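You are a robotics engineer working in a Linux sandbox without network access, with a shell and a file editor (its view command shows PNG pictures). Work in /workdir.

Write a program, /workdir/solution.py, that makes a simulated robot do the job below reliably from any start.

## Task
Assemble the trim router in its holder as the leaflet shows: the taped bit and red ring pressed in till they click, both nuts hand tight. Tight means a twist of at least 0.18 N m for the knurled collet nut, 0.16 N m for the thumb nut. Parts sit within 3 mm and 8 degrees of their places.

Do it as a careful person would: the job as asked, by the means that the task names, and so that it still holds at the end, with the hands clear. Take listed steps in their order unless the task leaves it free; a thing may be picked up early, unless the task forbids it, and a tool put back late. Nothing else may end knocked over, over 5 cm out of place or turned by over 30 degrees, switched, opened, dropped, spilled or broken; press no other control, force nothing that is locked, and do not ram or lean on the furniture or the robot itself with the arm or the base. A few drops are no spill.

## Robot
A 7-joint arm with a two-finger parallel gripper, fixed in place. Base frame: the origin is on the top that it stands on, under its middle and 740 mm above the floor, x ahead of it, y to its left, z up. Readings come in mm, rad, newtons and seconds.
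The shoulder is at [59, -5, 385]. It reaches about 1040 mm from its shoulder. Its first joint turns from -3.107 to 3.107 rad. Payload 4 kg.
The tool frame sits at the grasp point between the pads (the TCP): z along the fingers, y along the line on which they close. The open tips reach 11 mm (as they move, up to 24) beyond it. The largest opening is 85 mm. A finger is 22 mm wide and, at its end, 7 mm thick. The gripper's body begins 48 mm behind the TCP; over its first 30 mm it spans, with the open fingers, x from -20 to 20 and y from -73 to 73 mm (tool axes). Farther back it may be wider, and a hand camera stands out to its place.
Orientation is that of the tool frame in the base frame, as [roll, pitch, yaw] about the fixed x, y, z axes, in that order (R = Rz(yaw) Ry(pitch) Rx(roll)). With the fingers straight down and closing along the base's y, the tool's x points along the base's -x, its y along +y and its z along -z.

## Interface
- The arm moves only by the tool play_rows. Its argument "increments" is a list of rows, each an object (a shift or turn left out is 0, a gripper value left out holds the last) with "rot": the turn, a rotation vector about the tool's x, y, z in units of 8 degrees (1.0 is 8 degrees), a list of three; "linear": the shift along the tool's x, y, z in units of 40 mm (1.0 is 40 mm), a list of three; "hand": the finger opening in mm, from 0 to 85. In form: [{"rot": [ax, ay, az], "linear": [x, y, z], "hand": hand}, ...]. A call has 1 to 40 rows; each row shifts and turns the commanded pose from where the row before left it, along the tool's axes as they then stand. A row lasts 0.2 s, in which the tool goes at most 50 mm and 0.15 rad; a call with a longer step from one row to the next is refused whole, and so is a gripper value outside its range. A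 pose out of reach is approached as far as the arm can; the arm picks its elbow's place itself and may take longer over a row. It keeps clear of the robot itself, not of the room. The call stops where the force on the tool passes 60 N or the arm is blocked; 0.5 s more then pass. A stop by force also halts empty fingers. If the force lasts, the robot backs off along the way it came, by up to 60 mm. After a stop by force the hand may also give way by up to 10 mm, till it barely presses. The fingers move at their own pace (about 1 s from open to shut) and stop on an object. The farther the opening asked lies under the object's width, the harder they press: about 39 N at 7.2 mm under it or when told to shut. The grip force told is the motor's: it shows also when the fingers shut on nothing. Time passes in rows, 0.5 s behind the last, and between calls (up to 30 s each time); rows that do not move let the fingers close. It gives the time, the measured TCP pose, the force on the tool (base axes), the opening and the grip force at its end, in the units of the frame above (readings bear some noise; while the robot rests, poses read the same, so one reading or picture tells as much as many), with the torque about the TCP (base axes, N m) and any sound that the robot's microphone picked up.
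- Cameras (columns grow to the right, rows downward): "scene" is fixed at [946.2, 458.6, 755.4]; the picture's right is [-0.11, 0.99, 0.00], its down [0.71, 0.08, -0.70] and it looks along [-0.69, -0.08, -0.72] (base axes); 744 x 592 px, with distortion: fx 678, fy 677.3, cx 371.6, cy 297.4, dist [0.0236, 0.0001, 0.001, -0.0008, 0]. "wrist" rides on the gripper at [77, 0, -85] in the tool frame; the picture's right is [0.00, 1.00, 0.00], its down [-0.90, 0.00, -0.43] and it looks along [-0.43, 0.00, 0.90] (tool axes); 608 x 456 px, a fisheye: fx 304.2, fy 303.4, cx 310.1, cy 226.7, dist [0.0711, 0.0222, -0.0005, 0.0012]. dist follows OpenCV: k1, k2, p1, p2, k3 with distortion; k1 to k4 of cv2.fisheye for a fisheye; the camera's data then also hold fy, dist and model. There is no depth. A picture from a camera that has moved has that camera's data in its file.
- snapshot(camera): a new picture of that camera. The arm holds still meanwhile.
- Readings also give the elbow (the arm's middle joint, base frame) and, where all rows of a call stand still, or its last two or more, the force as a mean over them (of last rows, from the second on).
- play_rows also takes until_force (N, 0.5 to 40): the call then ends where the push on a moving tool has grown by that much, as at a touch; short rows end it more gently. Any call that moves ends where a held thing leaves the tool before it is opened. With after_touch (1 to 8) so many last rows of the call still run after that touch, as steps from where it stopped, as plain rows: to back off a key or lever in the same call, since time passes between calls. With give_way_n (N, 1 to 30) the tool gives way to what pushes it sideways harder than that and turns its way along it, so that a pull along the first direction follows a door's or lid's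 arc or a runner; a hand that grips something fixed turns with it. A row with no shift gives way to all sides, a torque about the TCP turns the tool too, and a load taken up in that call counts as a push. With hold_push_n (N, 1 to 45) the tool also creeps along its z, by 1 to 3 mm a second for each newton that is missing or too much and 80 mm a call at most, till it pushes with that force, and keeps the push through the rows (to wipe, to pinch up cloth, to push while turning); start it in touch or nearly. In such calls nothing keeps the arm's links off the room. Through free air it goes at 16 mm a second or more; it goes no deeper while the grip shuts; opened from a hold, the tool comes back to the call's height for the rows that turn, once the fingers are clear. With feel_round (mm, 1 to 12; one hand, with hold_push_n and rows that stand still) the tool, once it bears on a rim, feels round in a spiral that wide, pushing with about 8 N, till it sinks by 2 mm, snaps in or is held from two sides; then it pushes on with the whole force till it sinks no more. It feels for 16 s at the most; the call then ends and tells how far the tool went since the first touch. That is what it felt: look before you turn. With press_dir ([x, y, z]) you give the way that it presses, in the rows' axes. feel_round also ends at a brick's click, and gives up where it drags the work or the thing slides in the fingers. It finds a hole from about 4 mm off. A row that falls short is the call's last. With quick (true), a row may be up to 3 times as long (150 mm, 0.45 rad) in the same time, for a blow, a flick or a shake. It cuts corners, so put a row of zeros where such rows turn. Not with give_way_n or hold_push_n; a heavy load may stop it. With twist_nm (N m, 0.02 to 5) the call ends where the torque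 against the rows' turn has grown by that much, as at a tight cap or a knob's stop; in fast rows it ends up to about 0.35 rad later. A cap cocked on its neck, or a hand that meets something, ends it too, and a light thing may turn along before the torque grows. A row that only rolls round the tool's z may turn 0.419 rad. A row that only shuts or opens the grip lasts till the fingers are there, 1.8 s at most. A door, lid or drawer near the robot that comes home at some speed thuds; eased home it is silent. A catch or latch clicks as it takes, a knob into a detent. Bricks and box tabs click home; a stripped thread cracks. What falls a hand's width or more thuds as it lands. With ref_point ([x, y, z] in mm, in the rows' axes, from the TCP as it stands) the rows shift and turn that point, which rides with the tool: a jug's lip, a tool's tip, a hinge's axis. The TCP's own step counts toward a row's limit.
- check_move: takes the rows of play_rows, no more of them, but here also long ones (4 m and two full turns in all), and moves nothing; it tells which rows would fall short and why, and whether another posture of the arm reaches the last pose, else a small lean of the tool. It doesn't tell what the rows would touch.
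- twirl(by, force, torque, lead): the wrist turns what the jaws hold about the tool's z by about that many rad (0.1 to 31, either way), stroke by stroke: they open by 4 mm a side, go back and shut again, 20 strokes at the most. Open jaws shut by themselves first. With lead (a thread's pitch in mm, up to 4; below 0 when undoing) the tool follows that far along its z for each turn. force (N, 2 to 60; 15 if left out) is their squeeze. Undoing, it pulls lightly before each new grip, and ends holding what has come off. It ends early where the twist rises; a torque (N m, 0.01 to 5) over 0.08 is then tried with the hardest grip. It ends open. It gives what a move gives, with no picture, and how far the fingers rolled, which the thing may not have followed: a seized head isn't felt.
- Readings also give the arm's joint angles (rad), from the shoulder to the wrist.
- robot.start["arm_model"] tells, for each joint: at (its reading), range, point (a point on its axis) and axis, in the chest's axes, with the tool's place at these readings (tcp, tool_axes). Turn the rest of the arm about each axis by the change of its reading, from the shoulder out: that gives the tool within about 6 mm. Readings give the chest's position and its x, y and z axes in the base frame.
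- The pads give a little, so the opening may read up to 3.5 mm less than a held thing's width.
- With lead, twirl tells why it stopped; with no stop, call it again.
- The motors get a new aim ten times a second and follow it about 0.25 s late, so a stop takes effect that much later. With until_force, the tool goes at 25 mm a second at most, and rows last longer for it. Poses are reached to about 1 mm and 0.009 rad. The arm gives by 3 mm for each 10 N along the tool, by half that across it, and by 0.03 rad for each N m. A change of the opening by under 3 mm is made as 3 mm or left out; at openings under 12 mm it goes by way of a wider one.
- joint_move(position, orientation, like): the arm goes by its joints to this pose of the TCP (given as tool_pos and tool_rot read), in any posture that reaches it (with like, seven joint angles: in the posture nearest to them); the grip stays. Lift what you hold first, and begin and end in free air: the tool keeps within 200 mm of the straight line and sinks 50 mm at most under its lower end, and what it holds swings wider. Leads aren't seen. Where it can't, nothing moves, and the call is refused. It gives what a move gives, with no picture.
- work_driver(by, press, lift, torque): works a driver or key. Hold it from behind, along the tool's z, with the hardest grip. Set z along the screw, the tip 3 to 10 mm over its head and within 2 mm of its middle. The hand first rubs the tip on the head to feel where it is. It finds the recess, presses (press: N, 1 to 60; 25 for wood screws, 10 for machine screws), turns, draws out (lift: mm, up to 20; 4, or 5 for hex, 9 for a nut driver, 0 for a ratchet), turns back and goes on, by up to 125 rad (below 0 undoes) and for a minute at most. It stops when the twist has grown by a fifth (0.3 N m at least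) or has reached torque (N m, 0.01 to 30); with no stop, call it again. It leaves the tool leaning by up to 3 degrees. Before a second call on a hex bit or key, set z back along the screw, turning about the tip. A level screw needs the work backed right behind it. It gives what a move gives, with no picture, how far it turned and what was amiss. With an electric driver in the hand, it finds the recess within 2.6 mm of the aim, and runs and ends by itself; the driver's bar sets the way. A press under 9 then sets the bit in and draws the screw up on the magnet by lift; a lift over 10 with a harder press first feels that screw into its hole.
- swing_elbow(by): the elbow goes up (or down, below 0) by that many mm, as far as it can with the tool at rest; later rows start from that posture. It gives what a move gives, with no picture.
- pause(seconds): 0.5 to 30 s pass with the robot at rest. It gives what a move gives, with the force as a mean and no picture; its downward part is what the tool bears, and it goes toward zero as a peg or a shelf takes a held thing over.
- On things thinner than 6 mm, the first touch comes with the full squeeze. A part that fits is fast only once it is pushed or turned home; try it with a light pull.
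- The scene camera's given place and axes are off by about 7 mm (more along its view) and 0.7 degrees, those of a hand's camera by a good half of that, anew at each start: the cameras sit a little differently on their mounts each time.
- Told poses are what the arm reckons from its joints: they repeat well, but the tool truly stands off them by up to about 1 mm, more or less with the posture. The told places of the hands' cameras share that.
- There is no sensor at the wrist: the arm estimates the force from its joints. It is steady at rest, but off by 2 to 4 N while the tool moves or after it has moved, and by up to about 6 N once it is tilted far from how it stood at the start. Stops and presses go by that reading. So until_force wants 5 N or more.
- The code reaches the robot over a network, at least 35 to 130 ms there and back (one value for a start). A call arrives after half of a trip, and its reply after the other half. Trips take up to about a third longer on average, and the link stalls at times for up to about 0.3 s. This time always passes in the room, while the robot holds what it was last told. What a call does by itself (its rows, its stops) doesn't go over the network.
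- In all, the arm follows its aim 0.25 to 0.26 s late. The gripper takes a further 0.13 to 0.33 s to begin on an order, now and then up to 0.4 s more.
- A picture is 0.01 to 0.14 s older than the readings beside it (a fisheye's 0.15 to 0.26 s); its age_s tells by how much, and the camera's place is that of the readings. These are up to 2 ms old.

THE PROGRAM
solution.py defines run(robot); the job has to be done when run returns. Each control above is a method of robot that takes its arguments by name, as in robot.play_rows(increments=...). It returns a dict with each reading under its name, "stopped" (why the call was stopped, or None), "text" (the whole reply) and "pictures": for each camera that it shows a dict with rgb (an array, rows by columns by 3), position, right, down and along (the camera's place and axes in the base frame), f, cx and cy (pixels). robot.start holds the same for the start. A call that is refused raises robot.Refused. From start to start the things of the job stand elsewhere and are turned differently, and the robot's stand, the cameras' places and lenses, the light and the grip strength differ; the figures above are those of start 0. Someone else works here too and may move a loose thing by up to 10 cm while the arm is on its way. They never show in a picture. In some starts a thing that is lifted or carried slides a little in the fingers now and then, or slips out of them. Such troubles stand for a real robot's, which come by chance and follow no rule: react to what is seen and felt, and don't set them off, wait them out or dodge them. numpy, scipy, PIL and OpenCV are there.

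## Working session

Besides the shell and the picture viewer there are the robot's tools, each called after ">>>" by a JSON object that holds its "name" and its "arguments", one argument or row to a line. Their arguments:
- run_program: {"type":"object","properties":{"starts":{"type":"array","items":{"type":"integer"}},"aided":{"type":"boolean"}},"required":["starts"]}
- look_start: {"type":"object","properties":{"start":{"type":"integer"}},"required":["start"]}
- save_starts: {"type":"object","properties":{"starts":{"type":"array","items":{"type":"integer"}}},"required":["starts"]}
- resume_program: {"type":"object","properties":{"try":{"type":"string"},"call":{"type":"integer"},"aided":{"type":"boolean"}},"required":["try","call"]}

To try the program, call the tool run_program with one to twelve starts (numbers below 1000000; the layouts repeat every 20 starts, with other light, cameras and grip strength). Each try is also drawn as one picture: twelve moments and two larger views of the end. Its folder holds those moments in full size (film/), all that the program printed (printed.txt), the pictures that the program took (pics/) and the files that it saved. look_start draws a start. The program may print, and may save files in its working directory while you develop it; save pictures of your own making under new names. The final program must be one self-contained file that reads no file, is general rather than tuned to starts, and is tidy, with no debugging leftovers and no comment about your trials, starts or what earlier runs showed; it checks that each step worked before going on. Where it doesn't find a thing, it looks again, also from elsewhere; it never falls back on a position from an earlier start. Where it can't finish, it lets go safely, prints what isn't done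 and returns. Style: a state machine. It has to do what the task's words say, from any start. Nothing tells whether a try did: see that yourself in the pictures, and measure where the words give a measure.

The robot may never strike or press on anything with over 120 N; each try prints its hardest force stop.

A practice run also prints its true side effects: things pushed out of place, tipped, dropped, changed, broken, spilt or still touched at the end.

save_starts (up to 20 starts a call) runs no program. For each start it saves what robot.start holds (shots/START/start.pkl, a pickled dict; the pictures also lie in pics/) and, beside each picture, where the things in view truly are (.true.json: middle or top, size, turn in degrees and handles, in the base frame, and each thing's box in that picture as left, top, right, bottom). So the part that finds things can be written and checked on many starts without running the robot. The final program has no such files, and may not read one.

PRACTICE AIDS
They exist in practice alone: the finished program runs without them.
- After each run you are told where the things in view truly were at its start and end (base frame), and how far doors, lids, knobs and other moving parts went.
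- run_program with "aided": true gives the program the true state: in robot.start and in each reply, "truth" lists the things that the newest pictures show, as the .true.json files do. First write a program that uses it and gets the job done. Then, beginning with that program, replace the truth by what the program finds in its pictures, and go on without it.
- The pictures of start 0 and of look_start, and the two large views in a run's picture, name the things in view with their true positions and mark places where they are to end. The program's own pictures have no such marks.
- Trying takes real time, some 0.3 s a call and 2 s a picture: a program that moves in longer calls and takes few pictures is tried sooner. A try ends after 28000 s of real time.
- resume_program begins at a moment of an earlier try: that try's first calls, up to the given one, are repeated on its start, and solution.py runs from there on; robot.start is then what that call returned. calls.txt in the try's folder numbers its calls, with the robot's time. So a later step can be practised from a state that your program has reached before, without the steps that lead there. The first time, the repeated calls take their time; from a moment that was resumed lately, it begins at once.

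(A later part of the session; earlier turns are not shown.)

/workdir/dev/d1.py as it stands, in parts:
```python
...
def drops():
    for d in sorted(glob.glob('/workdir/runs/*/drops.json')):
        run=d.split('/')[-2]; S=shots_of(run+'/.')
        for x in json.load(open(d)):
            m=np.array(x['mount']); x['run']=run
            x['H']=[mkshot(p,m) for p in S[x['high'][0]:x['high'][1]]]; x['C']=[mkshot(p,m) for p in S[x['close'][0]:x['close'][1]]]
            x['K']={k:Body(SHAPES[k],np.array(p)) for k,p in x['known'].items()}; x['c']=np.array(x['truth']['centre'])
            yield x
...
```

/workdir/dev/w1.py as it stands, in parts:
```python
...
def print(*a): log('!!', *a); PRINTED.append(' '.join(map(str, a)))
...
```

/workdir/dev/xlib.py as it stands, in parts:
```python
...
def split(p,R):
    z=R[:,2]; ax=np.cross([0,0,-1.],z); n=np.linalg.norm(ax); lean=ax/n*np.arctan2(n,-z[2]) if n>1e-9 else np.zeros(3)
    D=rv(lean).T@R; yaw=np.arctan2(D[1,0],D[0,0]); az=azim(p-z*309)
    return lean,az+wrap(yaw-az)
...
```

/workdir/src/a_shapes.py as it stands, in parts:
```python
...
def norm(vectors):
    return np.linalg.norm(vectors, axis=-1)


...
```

```bash
cd /workdir; cat src/e_bench.py; cat src/f_job.py
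```

```text
# ------------------------------------------------------------------------ bench

class Bench:
    """What stands where, as the cameras have shown it. `fitted` names what the router holds."""

    def __init__(self, arm):
        self.arm = arm
        self.things = {"stand": Body(STAND, np.eye(4))}
        self.fitted = ["motor"]
        self.spots, self.last_seen = [], {}

    def but(self, *names):
        return [body for name, body in self.things.items() if name not in names]

    @property
    def axis(self):
        return self.things["motor"].pose[:3, 3]

    @property
    def top(self):
        return max(self.things[name].top for name in self.fitted)

    def view(self, point, distance, offset, through=(), facing=None):
        """A picture of a point from `distance` mm behind it, with the TCP `offset` mm aside.

        The things named in `through` may stand in the line of sight.
        """
        arm, azimuth, options = self.arm, bearing(point), []
        outward = np.array([np.sin(azimuth), -np.cos(azimuth), 0])
        for lean, roll, farther in itertools.product((0, 15, -15, 30, -30, 42), range(-150, 151, 15),
                                                     (0, 40, 90, 150)):
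            pose = tool_pose(point, azimuth + roll * DEGREE, outward * lean * DEGREE)
            if facing is None:
                swing = abs(roll * DEGREE - arm.joints[6]) + 0.3 * abs(roll * DEGREE)
            else:
                swing = 2 * abs(wrapped(azimuth + roll * DEGREE - facing))
            options.append((swing + abs(lean) / 8 + farther / 12,
                            pose @ frame((offset, 0, -distance - farther))))
        poses = (pose for _, pose in sorted(options, key=lambda option: option[0])
                 if reachable(pose, 0.3) and arm.hand(pose, 85).gap(self.but()) > 14
                 and in_sight(point, placed(pose, CAMERA), self.but(*through)))
        for pose in itertools.islice(poses, 0, 30, 5):
            with contextlib.suppress(NoWay):
                arm.travel(pose, self.but())
                arm.set_hand(85)
                return arm.shot()
        raise NoWay("there is no place to look from")

    def looks_for_holder(self):
        """Pictures to look for the holder in: those at hand, then with the hand turned on the spot."""
        arm = self.arm
        yield [Shot(picture) for picture in arm.robot.start["pictures"].values()]
        here = stance_of(arm.pose)
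        for roll, lean in itertools.product((0, 1.2, 2.4, -1.2, -2.4), (0, 25 * DEGREE)):
            heading = here[0] + roll
            stance = np.r_[here[:3], -lean * np.sin(heading), lean * np.cos(heading), roll]
            if reachable(pose_of(stance)) and arm.gap(pose_of(stance), self.but()) > 20:
                arm.travel(pose_of(stance), self.but())
                yield [arm.shot(), Shot(arm.robot.snapshot(camera="scene")["pictures"]["scene"])]

    def place_motor(self, holder):
        self.things.update(holder=holder, motor=Body(MOTOR, holder.pose))
        self.arm.open_side = bearing(self.axis)

    def circle(self):
        """Pictures from all round the motor: six from high up, then four from close by."""
        arm, shots, sure = self.arm, [], False
        side = DEGREE * np.copysign(1, arm.joints[6])
        stations = [(roll, 110, 300) for roll in (140, 85, 30, -30, -85, -140)]
        stations += [(-100, -76, 215), (-30, 25, 205), (40, -76, 215), (110, 25, 205)]
        for roll, offset, height in stations:
            heading = bearing(self.axis) + side * roll
            at = self.axis + offset * np.array([np.cos(heading), np.sin(heading), 0]) + height * Z
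            pose = tool_pose(at, bearing(at) + side * roll)
            if arm.gap(pose, self.but()) > 15 and (sure or offset > 100):
                arm.travel(pose, self.but())
                shots.append(arm.shot())
                if not sure and (sure := find_holder(shots[-1:])):
                    self.place_motor(sure)
        if not sure:
            raise Setback("the motor is not where it seemed to be")
        return shots

    def survey(self):
        """Finds the motor, sets the hand camera right by it, and finds all the rest."""
        holder = next(filter(None, map(find_holder, self.looks_for_holder())), None)
        if holder is None:
            raise Setback("the motor is not to be seen")
        self.place_motor(holder)
        shots = self.circle()
        self.place_motor(find_holder(shots))
        holder, motor = self.things["holder"], self.things["motor"]
        mount = calibrate(shots, holder, motor)
        if min(holder.match, motor.match) < 0.45:
            raise Setback("the pictures of the motor don't agree")
        self.arm.mount = mount
        ribs = [fit(Body(RIB, motor.pose @ turned(Z, i * np.pi / 2)), shots, (1, 1, 0, 0, 0, 0),
                    [Body(Shape(*MOTOR.solids[:3]), motor.pose)]) for i in range(4)]
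        quarters = np.argmax([rib.match for rib in ribs])
        self.things["motor"] = fit(Body(MOTOR, motor.pose @ turned(Z, quarters * np.pi / 2)), shots,
                                   (1, 1, 0, 0, 0, 0.03))
        if leaflet := find_leaflet(shots, self.axis):
            self.things["leaflet"] = leaflet
        for name, (shape, attitudes) in LOOSE.items():
            if body := detect(shape, attitudes[:1], shots, self.axis, 500, self.but(name)):
                self.things[name] = body
        for name in LOOSE.keys() - self.things.keys():
            self.look_for(name, self.axis, needed=name != "block")
        self.add_rest(shots)
        self.mark_out()

    def add_rest(self, shots):
        """Finds the rest, which lies lengthwise under the sole plate."""
        plate = self.things["sole plate"]
        if plate.pose[2, 3] > 10:
            self.things["rest"] = max(
                (fit(Body(REST, plate.pose @ frame((shift, 0, -16))), shots[:6], (3, 1, 0, 0, 0, 0),
                     self.but("rest")) for shift in range(-36, 37, 6)), key=lambda rest: rest.match)

    def mark_out(self):
        """Takes the table to be no larger than what stands on it, with a wall right behind."""
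        standing = self.but("stand", "wall", "leaflet")
        hull = cv2.convexHull(np.vstack([body.skin[:, :2] for body in standing]).astype(np.float32))
        grid = self.axis[:2] + np.array(list(itertools.product(range(-500, 500, 25), repeat=2)))
        self.spots = [np.r_[spot, 0] for spot in grid if cv2.pointPolygonTest(hull, spot, True) > 20]
        if leaflet := self.things.get("leaflet"):
            sides = [self.things["holder"].pose @ turned(Z, i * np.pi / 2) for i in range(4)]
            axes = max(sides, key=lambda side: side[:3, 1] @ leaflet.pose[:3, 1])
            back = max(placed(inverse(axes), body.skin)[:, 1].max() for body in [leaflet, *standing])
            self.things["wall"] = Body(WALL, axes @ frame(back * Y))

    def lose(self, name, place):
        self.things.pop(name, None)
        self.last_seen[name] = place

    def look_for(self, name, place, needed=True):
        """Finds a loose thing anew from high up: round this place first, then all over the bench."""
        self.lose(name, place)
        shape, attitudes = LOOSE[name]
        around = [self.axis + placed(turned(Z, bearing(self.axis) + i * np.pi / 3), 230 * X)
                  for i in range(6)]
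        for centre in [place * (1, 1, 0), *sorted(around, key=lambda other: norm(other - place))]:
            try:
                shots = [self.view(centre, 250, offset, self.things, bearing(centre) + roll)
                         for roll, offset in ((-1.4, 20), (0, -60), (1.4, 20))]
            except NoWay:
                continue
            if body := detect(shape, attitudes, shots, centre, 280, self.but()):
                self.things[name] = body
                return
        if needed:
            raise Setback(f"the {name} is not to be seen")

    def keep_track(self, shot, but):
        """Finds the loose things again that this picture misses in their places; True if any."""
        missed = []
        for name in (LOOSE.keys() & self.things.keys()) - {*self.fitted, but}:
            body, others = self.things[name], self.but(name)
            coat = Body(body.shape.coat, body.pose)
            if (shot.pixel_size(body.middle) < 1.1 and shot.shows(coat.skin[::5], others).mean() > 0.8
                    and paint_share(body, [shot], others) < 0.15):
                missed.append(name)
        for name in missed:
            self.look_for(name, self.things[name].middle, needed=False)
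        return bool(missed)

    def follow_turn(self, name, shots):
        """Measures a piece of the router again, which may have been turned about the motor's axis."""
        body, pivot = self.things[name], frame(self.axis)
        best = max((fit(Body(body.shape, pivot @ turned(Z, yaw) @ inverse(pivot) @ body.pose), shots,
                        (1, 1, 0, 0, 0, 0.03), self.but(name))
                    for yaw in np.arange(-7.5, 8, 2.5) * DEGREE), key=lambda body: body.match)
        if best.match > 0.3:
            change = best.pose @ inverse(body.pose)
            for other in [name] if name == "motor" else self.fitted[self.fitted.index("base"):]:
                self.things[other].pose = change @ self.things[other].pose

    def measure(self, part):
        """A close picture of a loose part, which is found in it; None if it isn't there."""
        body = self.things[part.name]
        shot = self.view(placed(body.pose, part.pinch), 100 if part.shape is BASE else 85, -65,
                         [part.name])
        others = self.but(part.name)
        attitude = frame(-body.pose[:3, 3] * (1, 1, 0)) @ body.pose
        there = search(part.shape, [body.pose], shot, 6, resting_spread(part, body), others)
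        near = detect(part.shape, [attitude], [shot], body.middle, part.shape.radius + 45, others)
        if near is None and there.match < 0.55:
            return None
        body = near if near and near.match > there.match else there
        if part.shape is COLLAR:
            body = turned_to_slit(body, [shot])
        self.things[part.name] = fit(body, [shot], resting_spread(part, body), others)
        return shot


def in_sight(point, eye, bodies):
    sight = np.linspace(point, eye, 40)[4:]
    return all(body.distance(sight).min() > 5 for body in bodies)


def resting_spread(part, body):
    """How a part that rests on something may differ from its estimate."""
    return 4, 4, 0.4, 0, 0, 0.1 * bool(part.sides or not upright(body))


# ---------------------------------------------------------------- state machine

SETBACKS_PER_STEP = 12
STATES_PER_STEP = 90
TWIST_MARGIN = 0.16
PRESS_LIMIT = 52.0


class State(enum.Enum):
    SURVEY = "survey"
    FIND = "find"
    SHOVE = "shove"
    PICK = "pick"
    SET_DOWN = "set_down"
    CARRY = "carry"
    SEAT = "seat"
    INSPECT = "inspect"
    PRESS = "press"
    TIGHTEN = "tighten"
    RECOVER = "recover"
    FINISH = "finish"


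class Job:
    """The state machine. Each state is a method that returns the next state.

    The part in hand is `engaged` once it has clicked or been turned onto its thread, so that it
    must not be pulled at, and `fastened` once it has been pressed home or is tight.
    """

    def __init__(self, robot):
        self.robot, self.arm = robot, Arm(robot)
        self.bench = Bench(self.arm)
        self.todo = list(STEPS)
        self.plan = self.close_up = None
        self.engaged = self.fastened = False
        self.setbacks = self.moves = 0

    @property
    def part(self):
        return self.todo[0]

    @property
    def body(self):
        return self.bench.things[self.part.name]

    @property
    def mate(self):
        return self.bench.things[self.part.mate]

    def run(self):
        state = State.SURVEY
        while state is not None:
            try:
                self.moves += 1
                state = getattr(self, state.value)()
            except (Setback, self.robot.Refused) as trouble:
                print(f"{self.part.name}, {state.value}: {trouble}")
                self.setbacks += 1
                state = State.RECOVER
            if state and (self.setbacks > SETBACKS_PER_STEP or self.moves > STATES_PER_STEP):
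                state = State.FINISH

    def tool_for(self, height):
        """The tool's pose that holds the part this high above the plan's goal."""
        return raised(self.plan.goal, height) @ inverse(self.arm.load.pose)

    def height(self):
        return self.arm.held().middle[2] - placed(self.plan.goal, self.part.shape.middle)[2]

    def let_go(self, pose):
        """Opens the fingers, leaving the part at this pose, and lifts them off it."""
        self.bench.things[self.part.name] = Body(self.part.shape, pose)
        self.arm.load = None
        self.arm.set_hand(self.plan.opening)
        self.arm.rise(max(self.body.top, self.bench.top * self.plan.final) + 15)

    def check_grip(self):
        """Looks at the part in the fingers and takes note if it has slid."""
        arm = self.arm
        shot, expected = arm.shot(), arm.held()
        held = max((fit(Body(expected.shape, raised(expected.pose, -drop)), [shot],
                        (0.5, 0.3, 1.5, 0, 0.05, 0), axes=arm.pose) for drop in (0, 2.5, 5, 8)),
                   key=lambda body: body.match)
        self.slid = (held, expected)
        swing = norm(turn_of(inverse(expected.pose) @ held.pose))
        if held.match < 0.4 or swing > 6 * DEGREE:
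            raise Setback("it has shifted in the fingers")
        if abs(drop := expected.middle[2] - held.middle[2]) > 1.5:
            arm.load.pose = inverse(arm.pose) @ raised(expected.pose, -drop)

    def hover(self):
        """Brings the hand over the part and looks once more; the tool pose to go down to."""
        arm, plan, body = self.arm, self.plan, self.body
        others, spread = self.bench.but(self.part.name), resting_spread(self.part, body)
        tool = body.pose @ plan.approach
        above = raised(tool, body.top + 22 - arm.hand(tool, plan.opening).bottom)
        if arm.hand(above, 85).gap(others) < 5:
            arm.set_hand(max(plan.opening, 30))
        arm.travel(above, self.bench.but())
        shots = [self.close_up, arm.shot()]
        again = fit(body, shots[1:], spread, others)
        if again.match < 0.3 or norm(again.middle - body.middle) > 2.5:
            raise Setback("it has moved")
        body.pose = fit(body, shots, spread, others).pose
        arm.set_hand(plan.opening)
        arm.go(raised(body.pose @ plan.approach, above[2, 3] - tool[2, 3] - 17))
        return body.pose @ plan.approach

    def reach_down(self, tool):
        arm = self.arm
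        if arm.feel(raised(tool, 3)) or arm.feel(tool):
            if arm.pose[2, 3] - tool[2, 3] > 2.5:
                raise Setback("the fingers met something on the way down")
            arm.go(raised(arm.pose, 0.8))

    def over_part(self, tips, width, roll):
        """Brings the tool over the part on the router; the pose with its tips at this height."""
        arm, bench = self.arm, self.bench
        at = np.r_[self.body.middle[:2], tips + tip_reach(width)]
        tool = tool_pose(at, bearing(at) + roll)
        arm.travel(raised(tool, max(bench.top, self.body.top) + 22 - tips), bench.but())
        arm.set_hand(width)
        arm.go(raised(tool, self.body.top + 4 - tips))
        return tool

    # The states

    def survey(self):
        self.arm.set_hand(85)
        self.bench.survey()
        return State.FIND

    def find(self):
        """Measures where the part is and plans its next move."""
        part, bench = self.part, self.bench
        if part.name not in bench.things:
            bench.look_for(part.name, bench.last_seen[part.name])
        self.close_up = bench.measure(part)
        if self.close_up is None:
            bench.lose(part.name, self.body.middle)
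            raise Setback("it was not in its place")
        if bench.keep_track(self.close_up, part.name):
            raise Setback("things round it were moved")
        if self.engaged and norm((self.body.pose - self.plan.goal)[:3, 3]) < 9:
            return State.INSPECT
        obstacles = bench.but(part.name, *["rest"] * bool(self.body.bottom > 10))
        self.plan = plan_move(part, self.body, self.mate, obstacles, bench.spots)
        return State.SHOVE if self.plan.grasp is None else State.PICK

    def shove(self):
        arm, tool = self.arm, self.hover()
        self.reach_down(tool)
        start = arm.pose
        arm.feel(frame((self.plan.goal - self.body.pose)[:3, 3] * (1, 1, 0)) @ start, force=9)
        shift = (arm.pose - start)[:3, 3] * (1, 1, 0)
        back = frame(-4 * shift / max(norm(shift), 1))
        arm.go(back @ arm.pose)
        self.let_go(back @ frame(shift) @ self.body.pose)
        return State.FIND

    def pick(self):
        arm, part, tool = self.arm, self.part, self.hover()
        self.reach_down(tool)
        arm.set_hand(part.width - 9)
        if not arm.grips(part.width):
            raise Setback("the fingers missed it")
        local = inverse(arm.pose) @ tool @ inverse(self.plan.grasp)
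        local[1, 3] -= placed(local, part.pinch)[1]
        arm.load, arm.clicks = Body(part.shape, local), 0
        self.engaged = self.fastened = False
        self.bench.lose(part.name, self.body.middle)
        arm.go(raised(arm.pose, 35), 20)
        self.check_grip()
        return State.CARRY if self.plan.final else State.SET_DOWN

    def set_down(self):
        arm = self.arm
        arm.travel(self.tool_for(25), self.bench.but())
        arm.go(self.tool_for(14))
        arm.feel(self.tool_for(-4), step=2)
        self.let_go(self.plan.goal)
        return State.FIND

    def carry(self):
        arm, bench = self.arm, self.bench
        arm.travel(self.tool_for(bench.top + 22 - self.plan.goal[2, 3]), bench.but())
        self.check_grip()
        arm.go(self.tool_for(self.part.entry + 8))
        self.check_grip()
        return State.SEAT

    def seat(self):
        """Lowers the part into its mate, feeling round in a spiral if it stands on the rim."""
        arm, part, plan = self.arm, self.part, self.plan
        goal, pivot = plan.goal, frame(self.bench.axis)
        for i in range(16):
            aside = 0.6 * np.sqrt(i) * np.array([np.cos(2.4 * i), np.sin(2.4 * i), 0])
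            swing = bool(part.sides) * (0, 1.5, -1.5)[i % 3] * DEGREE
            plan.goal = frame(aside) @ pivot @ turned(Z, swing) @ inverse(pivot) @ goal
            arm.go(self.tool_for(max(self.height(), part.entry - 3) + 3 if i else part.entry + 4))
            arm.feel(self.tool_for(part.inside - 4.5), step=2)
            if self.height() < part.inside:
                self.let_go(goal)
                return State.INSPECT
        raise Setback("it does not go in")

    def inspect(self):
        """Measures how the part sits on the router and decides what it still needs."""
        part, bench = self.part, self.bench
        router = [*bench.fitted, part.name]
        point = np.r_[self.body.middle[:2], max(bench.top, self.body.top)]
        facing = yaw_of(bench.things["motor"].pose) - np.pi / 2 + 0.4 * (self.setbacks % 3)
        shots = [bench.view(point, 45, 20, router, facing), bench.view(point, 50, -50, router)]
        for name in {part.mate, *(step.mate for step in self.todo[1:2])} - {part.name}:
            bench.follow_turn(name, shots)
        seat = min(seats(part, self.mate),
                   key=lambda pose: norm(turn_of(inverse(pose) @ self.body.pose)))
        spread = (1, 1, 2, 0.03, 0.03, 0.03 * bool(part.sides))
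        body = bench.things[part.name] = max(
            (fit(Body(part.shape, raised(seat, height)), shots, spread, bench.but(part.name))
             for height in np.arange(0, part.entry + 3, 2.5)), key=lambda body: body.match)
        miss = body.middle - placed(seat, part.shape.middle)
        askew = norm(turn_of(inverse(seat) @ body.pose))
        self.report = (miss, askew, body.match)
        if body.match < 0.35 or norm(miss[:2]) > 2.4 or askew > 6 * DEGREE or miss[2] > part.inside:
            raise Setback("it does not sit in its place")
        if not self.fastened and (part.twist or part.press is not None):
            return State.TIGHTEN if part.twist else State.PRESS
        if miss[2] > 2:
            self.fastened = False
            raise Setback("it is not home")
        bench.fitted.append(self.todo.pop(0).name)
        self.engaged = self.fastened = False
        self.setbacks = self.moves = 0
        return State.FIND if self.todo else State.FINISH

    def press(self):
        """Presses the part with the finger tips till it clicks."""
        arm, part = self.arm, self.part
        tool = self.over_part(self.body.top, part.press, 0)
        arm.feel(raised(tool, -part.inside - 4), step=2)
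        touch = arm.aim
        for _ in range(22):
            if arm.clicks or arm.force[2] > PRESS_LIMIT:
                break
            arm.push(2.2)
        self.engaged = bool(arm.clicks)
        self.fastened = self.engaged or arm.force[2] > PRESS_LIMIT
        arm.go(raised(touch, 5), 8)
        arm.rise(max(self.bench.top, self.body.top) + 15)
        return State.INSPECT

    def tighten(self):
        """Screws the nut down. It is tight once a fresh, centred grip meets the twist at once."""
        arm, part = self.arm, self.part
        tips = placed(self.body.pose, part.pinch)[2] - part.bite
        tool, rolled, stopped = self.over_part(tips, part.width + 14, 1.0), 0.0, None
        self.engaged = True
        while rolled < 55 and not stopped:
            if arm.feel(tool_pose(tool[:3, 3] - Z * rolled / (2 * np.pi), yaw_of(arm.pose))):
                break
            stopped = arm.note(self.robot.twirl(by=12, force=15, torque=part.twist + TWIST_MARGIN,
                                                lead=1.0))
            rolled += arm.reply["fingers rolled"]
        self.fastened = "torque" in (stopped or "") and rolled < 0.7
        arm.rise(max(self.bench.top, self.body.top) + 15)
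        return State.INSPECT

    def recover(self):
        """After a setback: gets the hand free, with what it still holds bound for the table."""
        arm, part, bench = self.arm, self.part, self.bench
        if not bench.spots:
            return State.SURVEY
        at_router = norm((arm.pose[:3, 3] - bench.axis)[:2]) < 60
        if arm.load and arm.grips(part.width):
            arm.rise(bench.top + 15 if at_router else 25)
            held = arm.held()
            self.plan = replace(self.plan, grasp=inverse(arm.load.pose))
            self.plan = plan_set_down(part, held, self.plan, None, bench.but(), bench.spots)
            return State.SET_DOWN
        lost, arm.load = arm.load and arm.held(), None
        if arm.reply["finger_force"] > 3 or arm.width < part.width:
            arm.set_hand(self.plan.opening if self.plan else arm.width)
        arm.rise(bench.top + 15 if at_router else arm.hand().bottom + 40)
        if lost and self.plan.final and norm((lost.pose - self.plan.goal)[:2, 3]) < 5:
            bench.things[part.name] = Body(part.shape, self.plan.goal)
            return State.INSPECT
        if lost:
            bench.lose(part.name, lost.middle)
        return State.FIND

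    def finish(self):
        """Puts down what the hand may still hold, lifts it clear and tells how far the job got."""
        arm = self.arm
        with contextlib.suppress(Setback, self.robot.Refused):
            if arm.load and arm.grips(self.part.width):
                arm.feel(raised(arm.pose, -arm.held().bottom - 3))
                arm.set_hand(arm.width + 12)
            arm.load = None
            arm.rise(arm.hand().bottom + 50)
        if self.todo:
            print("Not done:", ", ".join(part.name for part in self.todo))
        else:
            print("The router is assembled.")
        return None


def run(robot):
    Job(robot).run()
```

```bash
cd /workdir/dev; for f in mk.sh w1.py devlib.py ed.py sm.sh lg.sh load.py dr.py d1.py p1.py p2.py v3.py; do echo "=== $f"; cat $f; done
```

```text
=== mk.sh
#!/bin/bash
# mk.sh files... [CK=run:n]
cd /workdir/dev; cat ../src/[a-y]_*.py devlib.py "$@" > ../solution.py
if [ -n "$CK" ]; then echo "null=None; true=True; false=False; CKN=${CK#*:}; CK=$(cat ../runs/${CK%:*}/ck_${CK#*:}.json)" >> ../solution.py; fi
python -m py_compile ../solution.py
=== w1.py
NAMES = {'collet': 'brass collet', 'collet nut': 'knurled collet nut', 'bit': 'taped groove bit', 'collar': 'depth collar', 'base': 'trimmer base', 'sole plate': 'sole plate', 'ring': 'insert ring', 'fence': 'edge fence', 'thumb nut': 'thumb nut', 'motor': 'trimmer motor', 'block': 'shank block', 'rest': 'ribbed rest', 'leaflet': 'leaflet'}
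SHAPES = dict([('block', BLOCK), ('rest', REST), ('leaflet', LEAFLET), ('wall', WALL), ('stand', STAND), ('motor', MOTOR), ('holder', HOLDER)] + [(p.name, p.shape) for p in STEPS])
def tr(name):
    t = LOG['truth'].get(NAMES[name]); return t and f"T[{t['centre']} y{t['yaw']:.0f} t{t['tilt']}]"
def print(*a): log('!!', *a); PRINTED.append(' '.join(map(str, a)))
PRINTED = []
class DevJob(Job):
    def dump(s):
        import json
        b = s.bench; p = s.plan
        d = {'mount': s.arm.mount.tolist(), 'fitted': list(b.fitted), 'b': {k: x.pose.tolist() for k, x in b.things.items()}, 'load': s.arm.load and s.arm.load.pose.tolist(),
             'spots': [x.tolist() for x in b.spots], 'last': {k: x.tolist() for k, x in b.last_seen.items()}, 'fastened': bool(s.fastened), 'engaged': bool(s.engaged), 'p': p and [p.approach.tolist(), None if p.grasp is None else p.grasp.tolist(), float(p.opening), float(p.room), p.goal.tolist(), p.final]}
        return d
    def restore(s, d):
        b = s.bench; s.arm.mount = np.array(d['mount']); b.fitted = d['fitted']; s.todo = list(STEPS[len(b.fitted) - 1:]); s.fastened = d['fastened']; s.engaged = d.get('engaged', False); s.arm.open_side = bearing(np.array(d['b']['motor'])[:3, 3])
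        b.things = {k: Body(SHAPES[k], np.array(p)) for k, p in d['b'].items()}; b.spots = [np.array(x) for x in d['spots']]
        b.last_seen = {k: np.array(x) for k, x in d.get('last', {}).items()}
        if d['load']: s.arm.load = Body(s.part.shape, np.array(d['load']))
        if d['p']: s.plan = Plan(*[np.array(x) if isinstance(x, list) else x for x in d['p']])
    def check_grip(s, *a, **k):
        before = s.arm.load.pose.copy(); n = len(LOG['shots'])
        try: return super().check_grip(*a, **k)
        finally: s.log_grip(before, n)
    def log_grip(s, before, n):
        LOG['shots'][n].update(load=before, part=s.part.name, mount=s.arm.mount, after=s.arm.load.pose.copy())
        held, expected = s.slid; t = LOG['truth'].get(NAMES[s.part.name]); R = s.arm.pose[:3, :3]
        if norm(held.middle - expected.middle) > 1.5 or held.match < 0.45 or (t and norm(np.array(t['centre']) - expected.middle) > 2): log(f"= grip {n} shift", (held.middle - expected.middle) @ R, f"pitch {np.degrees(turn_of(held.pose @ inverse(expected.pose)) @ R[:, 1]):.1f} m {held.match:.2f}", *(['true', ((np.array(t['centre']) - expected.middle) @ R).round(1), 't', t['tilt'], round(np.degrees(tilt_of(expected.pose)))] if t else []))
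def _wrap(state):
    def call(s):
        import json
        name = s.part.name if s.todo else ''; LOG['tag'] = f"{name} {state.value}"
        d = s.dump(); d['state'] = state.value; json.dump(d, open(f'ck_{s.robot.n}.json', 'w'))
        log(f"> {LOG['tag']} @{s.robot.n}"); n0 = s.robot.n
        try: out = getattr(Job, state.value)(s)
        except Setback:
            if state is State.INSPECT: log([np.round(x, 2) for x in getattr(s, 'report', ())])
            log(tr(name)); raise
        if state is State.SURVEY: log('missing', set(SHAPES) - set(s.bench.things))
        if state is State.FIND and s.plan:
            b = s.bench.things[name]; t = LOG['truth'].get(NAMES[name]); e = norm(b.middle - t['centre']) if t else 0; log(f"m{b.match:.2f}" + f" ERR{e:.0f}" * int(e > 2) + f" r{s.plan.room:.0f}" * int(s.plan.room < 8) + f" l{180 - np.degrees(tilt_of(b.pose @ s.plan.approach)):.0f}" * (not s.plan.final))
        if state is State.INSPECT: log(f"({norm(s.report[0][:2]):.1f},z{s.report[0][2]:.1f},a{np.degrees(s.report[1]):.0f},m{s.report[2]:.2f})")
        if state is State.SEAT and s.robot.n - n0 > 6: log('CALLS', s.robot.n - n0)
        return out
    return call
for _s in State: setattr(DevJob, _s.value, _wrap(_s))
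def run(robot):
    import traceback
    j = DevJob(Spy(robot))
    try:
        if 'CK' in globals():
            j.restore(CK); j.robot.n = CKN; first = State(CK['state'] if CK['state'] not in ('pick', 'shove') else 'find')
            j.survey = lambda: first
        j.run()
    except Exception: log(traceback.format_exc()); PRINTED.append('CRASH')
    finally: save_shots(); _print(PRINTED[-1])
=== devlib.py


# ---- development only
import pickle as _pickle, time as _time
np.set_printoptions(precision=2, suppress=True, linewidth=220)
LOG = {'shots': [], 'truth': {}, 'tag': ''}
def show(p): return f"{p[:3,3]} yaw {np.degrees(yaw_of(p)):.2f} tilt {np.degrees(tilt_of(p)):.2f}"
_LOGF = open('log.txt', 'w')
_print = print
def log(*a): _print(*a, file=_LOGF); _LOGF.flush()
class Spy:
    """logs every call"""
    def __init__(s, robot):
        s._r = robot; s.start = robot.start; s.Refused = robot.Refused; s.n = 0; s.last = robot.start
        s._truth(robot.start)
        for c, p in (robot.start.get('pictures') or {}).items(): s._keep(c, p, robot.start)
    def _truth(s, o):
        for t in o.get('truth') or []: LOG['truth'][t['name']] = t
    def _keep(s, cam, p, o):
        LOG['shots'].append(dict(p, cam=cam, n=s.n, tag=LOG['tag'], tool_pos=s.last['tool_pos'], tool_rot=s.last['tool_rot'], w=s.last['gripper_width'], truth=o.get('truth')))
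    def __getattr__(s, name):
        def call(**kw):
            o = getattr(s._r, name)(**kw); s.n += 1; s._truth(o)
            if name == 'snapshot':
                s._keep(kw['camera'], o['pictures'][kw['camera']], o)
                log(f"  #{s.n} snap {len(LOG['shots'])-1} {LOG['tag']}"); return o
            if name == 'check_move':
                log(f"  #{s.n} check {o['text']}"); return o
            s.last = o
            k = {a: b for a, b in kw.items() if a != 'increments'}
            if 'increments' in kw:
                k['n'] = len(kw['increments'])
                if 'hand' in kw['increments'][0]: k['hand'] = round(kw['increments'][0]['hand'], 1)
            known = ('text','pictures','truth','time','tool_pos','tool_rot','ft_force','moment','gripper_width','finger_force','joint angles','stopped','elbow','chest position','chest axes','mean force',"joints allow a turn about the tool's z of")
            extra = {a: b for a, b in o.items() if a not in known and not a.startswith('stopped in row')}
            q = o['joint angles']
            log(f"  #{s.n} {name[:5]} {k} t={o['time']:.0f} p={o['tool_pos']} F={o['ft_force']} M={o['moment']} w={o['gripper_width']}/{o['finger_force']} q3567={q[2]:.1f},{q[4]:.1f},{q[5]:.1f},{q[6]:.1f} {(o['stopped'] or '')[:110]} {extra or ''}")
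            return o
        return call
def save_shots():
    out = []
    for p in LOG['shots']:
        p = dict(p); p['rgb'] = cv2.imencode('.png', p['rgb'])[1]; out.append(p)
    _pickle.dump(out, open('shots.pkl', 'wb'))
=== ed.py
def sub(f,a,b):
    f='/workdir/'+f; s=open(f).read(); assert s.count(a)==1,(f,a,s.count(a)); open(f,'w').write(s.replace(a,b))
def cut(f,a,b,new):
    f='/workdir/'+f; s=open(f).read(); i=s.index(a); j=s.index(b,i+1) if b else len(s); open(f,'w').write(s[:i]+new+s[j:])
=== sm.sh
#!/bin/bash
cd /workdir; for d in $(ls -d runs/$1*/); do echo "## $d"; python - $d <<'P'
import sys,re
out='';last=None
for l in open(sys.argv[1]+'log.txt'):
    l=l.strip()
    if l.startswith('#'): continue
    if m:=re.match(r'> (.*) (\w+) @(\d+)',l):
        if m[1]!=last: out+=f" |{m[1].upper()}@{m[3]}"; last=m[1]
        if m[2] in('recover','set_down','shove'): out+=f" {m[2]}@{m[3]}"
    else: out+=' '+re.sub(r'\s+',' ',l).replace('; the commanded pose is now the measured one','').replace('missing set()','').replace('[ ','[').replace(', ',',')
print(out[:int(__import__('os').environ.get('W',2200))])
P
done
=== lg.sh
#!/bin/bash
cd /workdir; d=${1:+$(ls -d runs/$1*/ | head -1)}; d=${d:-$(ls -d runs/*/ | tail -1)}
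sed "s/stopped in row \([0-9]*\): the force on the tool changed.*/TOUCH\1/; s/play_ //; s/'//g; s/until_force/uf/; s/, /,/g" ${d}log.txt | sed "s/ M=\[[^]]*\]//; s/ q3567=[^ ]*//; s/ t=[0-9]*//" | grep -v "${V:-snap [0-9]}" | cut -c1-${W:-230}
=== load.py
import sys,pickle,time,json,glob,os
for f in sorted(glob.glob('/workdir/src/[a-y]_*.py')): exec(compile(open(f).read(),f,'exec'))
from PIL import Image, ImageDraw
np.set_printoptions(precision=2,suppress=True,linewidth=200)
def sheet(ims,cols,name,labels=None):
    w,h=ims[0].size; rows=(len(ims)+cols-1)//cols
    S=Image.new('RGB',(w*cols,h*rows))
    for i,im in enumerate(ims):
        S.paste(im,((i%cols)*w,(i//cols)*h))
        if labels: ImageDraw.Draw(S).text(((i%cols)*w+3,(i//cols)*h+3),str(labels[i]),fill=(255,255,0))
    S.save('/workdir/pics/'+name)
def overlay(shot,bodies,others=(),size=400,half=None,centre=None,dots=True):
    c=bodies[0].middle if centre is None else centre; half=half or bodies[0].shape.radius*1.3
    uv=shot.project(c); h=half/shot.pixel_size(c)
    rgb=(255*(shot.picture['rgb']/255.)**.8).astype(np.uint8)
    im=Image.fromarray(rgb).transform((size,size),Image.EXTENT,(uv[0]-h+.5,uv[1]-h+.5,uv[0]+h+.5,uv[1]+h+.5),Image.BICUBIC); d=ImageDraw.Draw(im)
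    for b in bodies if dots else []:
        o=Outline(shot,b,[x for x in list(bodies)+list(others) if x is not b]); o.snap(1.5)
        for u,a in zip((o.trace()[0]-uv+h)*size/(2*h),o.agreement()): d.rectangle([u[0]-.6,u[1]-.6,u[0]+.6,u[1]+.6],fill=(0,255,0) if a>.4 else (255,0,255))
    return im
def show(p): return f"{p[:3,3]} yaw {np.degrees(yaw_of(p)):.2f} tilt {np.degrees(tilt_of(p)):.2f}"
def shots_of(run):
    S=pickle.load(open(glob.glob(f'/workdir/runs/{run}*/shots.pkl')[0],'rb'))
    for p in S: p['rgb']=cv2.imdecode(p['rgb'],1)
    return S
def toolpose(p): return frame(p['tool_pos'],Rotation.from_euler('xyz',p['tool_rot']).as_rotvec())
def mkshot(p,mount=np.eye(4)):
    return Shot(p,mount,Body(hand_shape(round(p['w'])),toolpose(p))) if p['cam']=='wrist' else Shot(p)
def ck(run,n):
    d=json.load(open(glob.glob(f'/workdir/runs/{run}*/ck_{n}.json')[0]))
    shapes = dict([('block', BLOCK), ('rest', REST), ('leaflet', LEAFLET), ('wall', WALL), ('stand', STAND), ('motor', MOTOR), ('holder', HOLDER)] + [(p.name, p.shape) for p in STEPS])
    return np.array(d['mount']),{k:Body(shapes[k],np.array(p)) for k,p in d['b'].items()}
SHAPES = dict([('block', BLOCK), ('rest', REST), ('leaflet', LEAFLET), ('wall', WALL), ('stand', STAND), ('motor', MOTOR), ('holder', HOLDER)] + [(p.name, p.shape) for p in STEPS])
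PART={p.name:p for p in STEPS}
def state(run,n):
    f=max((f for f in glob.glob(f'/workdir/runs/{run}/ck_*.json') if int(f.split('_')[-1][:-5])<=n),key=lambda f:int(f.split('_')[-1][:-5]))
    d=json.load(open(f)); d['mount']=np.array(d['mount']); d['b']={k:Body(SHAPES[k],np.array(p)) for k,p in d['b'].items()}; d['spots']=[np.array(x) for x in d['spots']]
    if d['p']: d['p']=Plan(*[np.array(x) if isinstance(x,list) else x for x in d['p']])
    return d
def at_call(run,n):
    return [p for p in shots_of(run+'/../'+run) if p['n']<=n][-1]
def shots_of(run):
    S=pickle.load(open(glob.glob(f'/workdir/runs/{run}*/shots.pkl')[0] if '/' not in run else f'/workdir/runs/{run}/shots.pkl','rb'))
    for p in S: p['rgb']=cv2.imdecode(p['rgb'],1)
    return S
def whole(shot,bodies=()):
    im=Image.fromarray((255*(shot.picture['rgb']/255.)**.8).astype(np.uint8)); d=ImageDraw.Draw(im)
    for b in bodies:
        for u in Outline(shot,b,[]).trace()[0]: d.point(tuple(u),fill=(0,255,0))
    return im
=== dr.py

def run(robot):
    import traceback, json
    j = DevJob(Spy(robot)); arm, bench = j.arm, j.bench; rng = np.random.default_rng(int(sum(robot.start['tool_pos']) * 10) % 1000)
    drops = []
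    try:
        j.survey()
        for part in STEPS:
          try:
            j.todo = [part]
            ob = bench.but(part.name, *["rest"] * bool(j.body.bottom > 10))
            j.close_up = bench.measure(part)
            j.plan = next(pick_ups(part, j.body, ob, SLANTED if part.lies and plan_seating(part, j.body, bench.things['motor'], ob) else AWKWARD), None)
            if j.plan is None: continue
            j.plan.goal = j.body.pose
            j.pick()
            goal = tool_pose(bench.axis + Z * (190 + arm.pose[2, 3] - arm.held().bottom), yaw_of(arm.pose) + bearing(bench.axis) - bearing(arm.pose[:3, 3]))
            way = arm.way_to(goal, bench.but()); k = int(rng.integers(3, len(way) - 1))
            steps = [inverse(a) @ b for a, b in itertools.pairwise([arm.aim, *way[:k + 2]])]
            rows = [{"linear": (s[:3, 3].round(4) / 40).tolist(), "rot": (turn_of(s).round(7) / (8 * DEGREE)).tolist()} for s in steps][:38]
            rows[max(0, len(rows) - 3)]['hand'] = 85
            arm.note(j.robot.play_rows(increments=rows + [{}, {}])); at = arm.held(); arm.load = None
            arm.rise(250); n0 = len(LOG['shots']); LOG['tag'] = 'high ' + part.name; LOG['truth'].pop(NAMES[part.name], None)
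            c = at.middle * (1, 1, 0)
            for roll, offset in ((-1.4, 20), (0, -60), (1.4, 20)): bench.view(c, 250, offset, bench.things, bearing(c) + roll)
            if NAMES[part.name] not in LOG['truth']: j.robot.snapshot(camera='scene')
            t = LOG['truth'].get(NAMES[part.name]); log('DROP', part.name, f"h{at.bottom:.0f}", t and (f"d{norm((t['centre'] - at.middle)[:2]):.0f} z{t['centre'][2]} t{t['tilt']} ax{norm((t['centre'] - bench.axis)[:2]):.0f}"))
            if not t or t['centre'][2] < 0: continue
            c = np.array(t['centre']); r = part.shape.radius; known = {k: b.pose.tolist() for k, b in bench.things.items() if k in SHAPES and b.shape is SHAPES[k]}
            bench.things[part.name] = Body(Shape(Round((0, r * .8), (c[2] + min(r, c[2] + 5), r * .8))), frame(c * (1, 1, 0)))
            LOG['tag'] = 'close ' + part.name; n1 = len(LOG['shots'])
            for roll in (-1.3, 1.3, 0):
                with contextlib.suppress(NoWay): bench.view(c, 85 + 40 * (part.shape is BASE), -50, [part.name], bearing(c) + roll)
            drops.append(dict(name=part.name, high=[n0, n0 + 3], close=[n1, len(LOG['shots'])], truth=t, at=at.middle.tolist(), known=known, mount=arm.mount.tolist()))
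          except Setback as e:
            log('FAIL', part.name, e); arm.load = None; arm.set_hand(min(85, arm.width + 15)); arm.rise(200)
    except Exception: log(traceback.format_exc())
    finally: save_shots(); json.dump(drops, open('drops.json', 'w'))
=== d1.py
exec(open('load.py').read())
def drops():
    for d in sorted(glob.glob('/workdir/runs/*/drops.json')):
        run=d.split('/')[-2]; S=shots_of(run+'/.')
        for x in json.load(open(d)):
            m=np.array(x['mount']); x['run']=run
            x['H']=[mkshot(p,m) for p in S[x['high'][0]:x['high'][1]]]; x['C']=[mkshot(p,m) for p in S[x['close'][0]:x['close'][1]]]
            x['K']={k:Body(SHAPES[k],np.array(p)) for k,p in x['known'].items()}; x['c']=np.array(x['truth']['centre'])
            yield x
if __name__=='__main__':
    ims=[];lab=[]
    for x in drops():
        t=x['truth']['tilt']; n=x['name']
        if (t>5 and n!='bit') and x['C']:
            for s in x['C'][:2 if n in('base','collet') and len(ims)<12 else 1]:
                ims.append(overlay(s,[Body(SHAPES[n],frame(x['c']))],size=220,centre=x['c'],half=SHAPES[n].radius*1.25,dots=False)); lab.append(f"{x['run'][4:]} {n} t{t}")
    sheet(ims[:24],6,'v.png',lab)
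=== p1.py
exec(open('load.py').read())
NAMES = {'collet': 'brass collet', 'collet nut': 'knurled collet nut', 'bit': 'taped groove bit', 'collar': 'depth collar', 'base': 'trimmer base', 'sole plate': 'sole plate', 'ring': 'insert ring', 'fence': 'edge fence', 'thumb nut': 'thumb nut', 'motor': 'trimmer motor', 'block': 'shank block', 'rest': 'ribbed rest', 'leaflet': 'leaflet'}
def lying(at, heading): return frame((at[0], at[1], 6.1), Z * heading) @ turned(Y, 84.3 * DEGREE) @ frame(-Z * 23)
D=pickle.load(open('D.pkl','rb'))
P={p.name:p for p in STEPS}
for s,d in sorted(D.items()):
    T=d['T']; b={'stand':Body(STAND,np.eye(4)),'motor':Body(MOTOR,d['motor']),'holder':Body(HOLDER,d['holder']),'wall':Body(WALL,d['holder']@frame(Y*360))}
    for n,sh in [('block', BLOCK), ('rest', REST), ('leaflet', LEAFLET)] + [(p.name, p.shape) for p in STEPS]:
        t=T[n]
        if t: b[n]=Body(sh,frame((*t['centre'][:2],16 if n in('sole plate','ring') else 0),Z*np.radians(t['yaw']))@frame(Y*-99.7*(n=='leaflet')))
    shots=[mkshot(p,d['mount']) for p in d['S'][2:]]; at=b['bit'].pose[:3,3]
    sh=min(shots,key=lambda x:norm(x.project(at)-x.centre))
    b['bit']=search(BIT,[lying(at,a) for a in np.arange(24)*np.pi/12],sh,4,(3,3,0,0,0,.3))
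    pts=np.vstack([x.skin[:,:2] for n,x in b.items() if n not in('stand','wall','leaflet')]).astype(np.float32); hull=cv2.convexHull(pts)
    spots=[np.array([x,y,0.]) for x in range(-900,900,25) for y in range(-900,900,25) if cv2.pointPolygonTest(hull,(x,y),True)>20]
    out=[];t0=time.time()
    for p in STEPS:
        ob=[x for n,x in b.items() if n!=p.name and not(n=='rest' and p.name in('ring','sole plate'))]
        pl=plan_seating(p,b[p.name],b[p.mate],ob)
        if pl: out.append(f"{pl.room:.0f}")
        else:
            try: pl=plan_move(p,b[p.name],b[p.mate],ob,spots)
            except Setback: pl=None
            if pl and pl.grasp is None: out.append(f'[{p.name} SHOVE d{norm(pl.goal[:2,3]-b[p.name].pose[:2,3]):.0f}]')
            elif pl:
                tool=b[p.name].pose@pl.approach
                out.append(f"[{p.name} l{180-np.degrees(tilt_of(tool)):.0f} s{np.degrees(norm(turn_of(inverse(pl.approach)@pl.grasp))):.0f} r{pl.room:.0f} d{norm(pl.goal[:2,3]-b[p.name].pose[:2,3]):.0f}]")
            else: out.append(f'[{p.name} NONE]')
        b[p.name]=Body(p.shape,seats(p,b[p.mate])[0])
    print(s,*out,f"{time.time()-t0:.0f}s")
=== p2.py
exec(open('p1.py').read().split("for s,d in sorted")[0])
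def world(s):
    d=D[s]; T=d['T']; b={'stand':Body(STAND,np.eye(4)),'motor':Body(MOTOR,d['motor']),'holder':Body(HOLDER,d['holder']),'wall':Body(WALL,d['holder']@frame(Y*360))}
    for n,sh in [('block', BLOCK), ('rest', REST), ('leaflet', LEAFLET)] + [(p.name, p.shape) for p in STEPS]:
        t=T[n]
        if t: b[n]=Body(sh,frame((*t['centre'][:2],16 if n in('sole plate','ring') else 0),Z*np.radians(t['yaw']))@frame(Y*-99.7*(n=='leaflet')))
    shots=[mkshot(p,d['mount']) for p in d['S'][2:]]; at=b['bit'].pose[:3,3]
    sh=min(shots,key=lambda x:norm(x.project(at)-x.centre))
    b['bit']=search(BIT,[lying(at,a) for a in np.arange(24)*np.pi/12],sh,4,(3,3,0,0,0,.3))
    pts=np.vstack([x.skin[:,:2] for n,x in b.items() if n not in('stand','wall','leaflet')]).astype(np.float32); hull=cv2.convexHull(pts)
    spots=[np.array([x,y,0.]) for x in range(-900,900,25) for y in range(-900,900,25) if cv2.pointPolygonTest(hull,(x,y),True)>20]
    return b,spots
def top(b,centre,half=200,size=440,extra=()):
    im=Image.new('RGB',(size,size),'white'); dr=ImageDraw.Draw(im); f=lambda p:(size/2+(p[0]-centre[0])*size/2/half,size/2-(p[1]-centre[1])*size/2/half)
    for n,x in list(b.items())+[('',e) for e in extra]:
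        for so in x.shape.solids[:1 if n=='leaflet' else 99]:
            pts=placed(x.pose,so.skin(5)); h=cv2.convexHull(pts[:,:2].astype(np.float32))[:,0]
            dr.polygon([f(p) for p in h],outline='black' if n else 'red')
        dr.text(f(x.middle),n,fill='blue')
    dr.line([f(SHOULDER),f(centre)],fill='green'); return im
if __name__=='__main__':
    ims=[]
    for s,n in ((1,'bit'),(9,'collet'),(12,'collet')):
        b,spots=world(s); ims.append(top(b,b[n].middle)); print(s,b[n].middle,norm(b[n].middle[:2]-SHOULDER[:2]),{k:round(float(b[n].gap([x],-30))) for k,x in b.items() if k!=n and b[n].gap([x],-30)<30})
    sheet(ims,3,'top.png')
=== v3.py
exec(open('load.py').read())
# v3.py run:call:name ...   overlays the believed body at the checkpoint at/after the call on the last shots before it
ims=[];lab=[]
for a in sys.argv[1:]:
    run,n,name,*k=a.split(':'); n=int(n); k=int(k[0]) if k else 1; name=name.replace('_',' ')
    st=state(run,n); S=[p for p in shots_of(run+'/.') if p['n']<=n][-k:]
    b=st['b'].get(name) or Body(SHAPES[name],toolpose(S[-1])@np.array(st['load']))
    for p in S:
        sh=mkshot(p,st['mount']); ims.append(overlay(sh,[b],[x for x in st['b'].values() if x is not b],size=330,half=b.shape.radius*float(os.environ.get('H',1.5)),dots=not os.environ.get('N'))); lab.append(f"{run[4:]} #{p['n']} {name}")
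sheet(ims,min(4,len(ims)),'v.png',lab)
```

```bash
cd /workdir/dev; python - <<'E'
exec(open('d1.py').read().split("if __name__")[0])
for x in drops():
    t=x['truth']; print(x['run'][4:], x['name'], t['centre'], 't',t['tilt'], 'ax', round(norm((x['c']-x['K']['motor'].pose[:3,3])[:2])), 'd',round(norm((x['c']-x['at'])[:2])), len(x['H']), len(x['C']))
E
python d1.py
```

```text
start10 collet [265.0, -249.0, 12.0] t 132 ax 109 d 106 3 3
start10 collet nut [357.0, -308.0, 164.0] t 0 ax 0 d 0 3 3
start10 bit [-2.0, -210.0, 6.0] t 84 ax 372 d 154 3 3
start10 collar [304.0, -155.0, 7.0] t 0 ax 162 d 112 3 3
start10 base [558.0, -123.0, 30.0] t 92 ax 273 d 250 3 0
start10 sole plate [482.0, -384.0, 13.0] t 21 ax 146 d 57 3 3
start10 ring [402.0, -363.0, 7.0] t 16 ax 71 d 34 3 3
start10 fence [459.0, -579.0, 7.0] t 0 ax 290 d 72 3 3
start10 thumb nut [194.0, -372.0, 8.0] t 0 ax 175 d 175 3 3
start16 collet [296.0, -414.0, 12.0] t 0 ax 144 d 59 3 3
start16 collet nut [282.0, -214.0, 9.0] t 180 ax 70 d 40 3 3
start16 bit [62.0, -185.0, 6.0] t 84 ax 273 d 280 3 3
start16 collar [323.0, -272.0, 133.0] t 10 ax 2 d 2 3 3
start16 base [350.0, -422.0, 29.0] t 90 ax 153 d 115 3 3
start16 ring [404.0, -575.0, 3.0] t 0 ax 314 d 178 3 3
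start16 fence [413.0, -323.0, 7.0] t 0 ax 105 d 36 3 3
start4 collet [655.0, -92.0, 12.0] t 0 ax 264 d 70 3 3
start4 bit [477.0, 35.0, 6.0] t 84 ax 109 d 61 3 3
start4 collar [416.0, 7.0, 7.0] t 180 ax 165 d 128 3 3
start4 base [536.0, 143.0, 186.0] t 28 ax 18 d 24 3 3
start4 sole plate [498.0, -27.0, 12.0] t 10 ax 163 d 163 3 3
start4 ring [633.0, 34.0, 3.0] t 0 ax 152 d 63 3 3
start4 fence [659.0, 123.0, 7.0] t 0 ax 140 d 141 3 3
start7 collet [289.0, -597.0, 12.0] t 0 ax 229 d 69 3 3
start7 fence [505.0, -416.0, 7.0] t 0 ax 153 d 87 3 3
start7 thumb nut [227.0, -547.0, 8.0] t 180 ax 213 d 190 3 3
start8 collet [143.0, -231.0, 12.0] t 0 ax 151 d 60 3 3
start8 collet nut [183.0, -211.0, 13.0] t 90 ax 187 d 187 3 3
start8 bit [57.0, -534.0, 6.0] t 84 ax 166 d 155 3 3
start8 collar [-101.0, -349.0, 7.0] t 0 ax 187 d 31 3 3
start8 base [81.0, -326.0, 181.0] t 38 ax 44 d 41 3 3
start8 sole plate [53.0, -460.0, 25.0] t 23 ax 95 d 37 3 3
start8 ring [-22.0, -673.0, 19.0] t 0 ax 321 d 4 3 3
start8 fence [99.0, -553.0, 7.0] t 0 ax 183 d 184 3 3
```

View /workdir/start0/pics/000_scene.png

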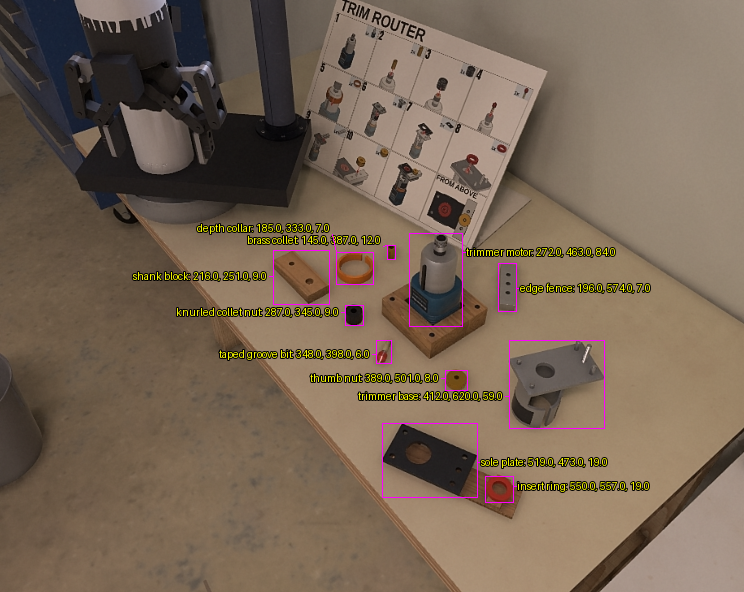

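```bash
cd /workdir; ls runs | tr '\n' ' '; echo; for d in runs/0*/; do [ -f $d/log.txt ] && grep -H -B2 -E '^!! .*(slipped|slack|ended early|shifted)' $d/log.txt | grep -E '#|!!' | sed 's#runs/##; s#/log.txt##' | sed "s/ M=\[[^]]*\]//; s/ F=\[[^]]*\]//; s/ q3567=[^ ]*//" | cut -c1-170 | tail -n 15 | grep -v '!!' | grep -E 'left|leaves|held' ; done | head -50
```

```text
002_start18 003_start2 004_start8 005_start8 006_start0 006_start1 006_start13 006_start4 007_start8 008_start8 009_start8 010_start8 011_start8 012_start10 012_start11 012_start12 012_start14 012_start16 012_start18 012_start2 012_start3 012_start5 012_start6 012_start7 012_start9 013_start8 014_start8 015_start8 016_start8 017_start0 017_start3 018_start0 019_start12 019_start14 019_start2 019_start3 019_start6 019_start9 020_start0 020_start1 020_start12 020_start14 020_start2 020_start3 020_start6 020_start9 021_start1 022_start1 023_start10 023_start16 023_start4 023_start7 023_start8 
018_start0/-  #184 play_ {'n': 17} t=435 p=[476.7, 480.4, 270.8] w=47.2/0.0 stopped in row 8: the held thing left the tool; the commanded pose is now the measured one {'h
019_start12/-  #96 play_ {'n': 35} t=218 p=[769.8, 113.1, 184.3] w=16.4/0.1 stopped in row 7: the held thing left the tool; the commanded pose is now the measured one {'h
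019_start12/-  #364 play_ {'n': 3} t=765 p=[577.9, 263.6, 62.2] w=18.0/0.9 stopped in row 3: the held thing left the tool; the commanded pose is now the measured one 
020_start12/-  #75 play_ {'n': 35} t=157 p=[570.9, 33.1, 162.7] w=14.4/0.0 stopped in row 30: the held thing left the tool; the commanded pose is now the measured one {'h
020_start2/-  #108 play_ {'n': 3} t=305 p=[335.2, -244.4, 62.5] w=4.8/0.1 stopped in row 3: the held thing left the tool; the commanded pose is now the measured one 
020_start2/-  #127 play_ {'n': 3} t=344 p=[334.2, -245.6, 62.3] w=4.4/0.0 stopped in row 3: the held thing left the tool; the commanded pose is now the measured one 
020_start2/-  #178 play_ {'n': 31} t=452 p=[356.4, -353.1, 226.5] w=4.8/0.1 stopped in row 18: the held thing left the tool; the commanded pose is now the measured one {'
020_start2/-  #292 play_ {'n': 3} t=648 p=[593.5, -497.0, 129.9] w=49.1/0.0 stopped in row 3: the held thing left the tool; the commanded pose is now the measured one 
020_start2/-  #311 play_ {'n': 3} t=684 p=[601.4, -495.2, 130.3] w=49.1/0.1 stopped in row 3: the held thing left the tool; the commanded pose is now the measured one 
020_start6/-  #74 play_ {'n': 13} t=134 p=[417.6, 110.0, 180.3] w=15.6/0.1 stopped in row 4: the held thing left the tool; the commanded pose is now the measured one 
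020_start9/-  #172 play_ {'n': 36} t=439 p=[379.0, 295.4, 187.1] w=5.3/0.1 stopped in row 4: the held thing left the tool; the commanded pose is now the measured one 
```

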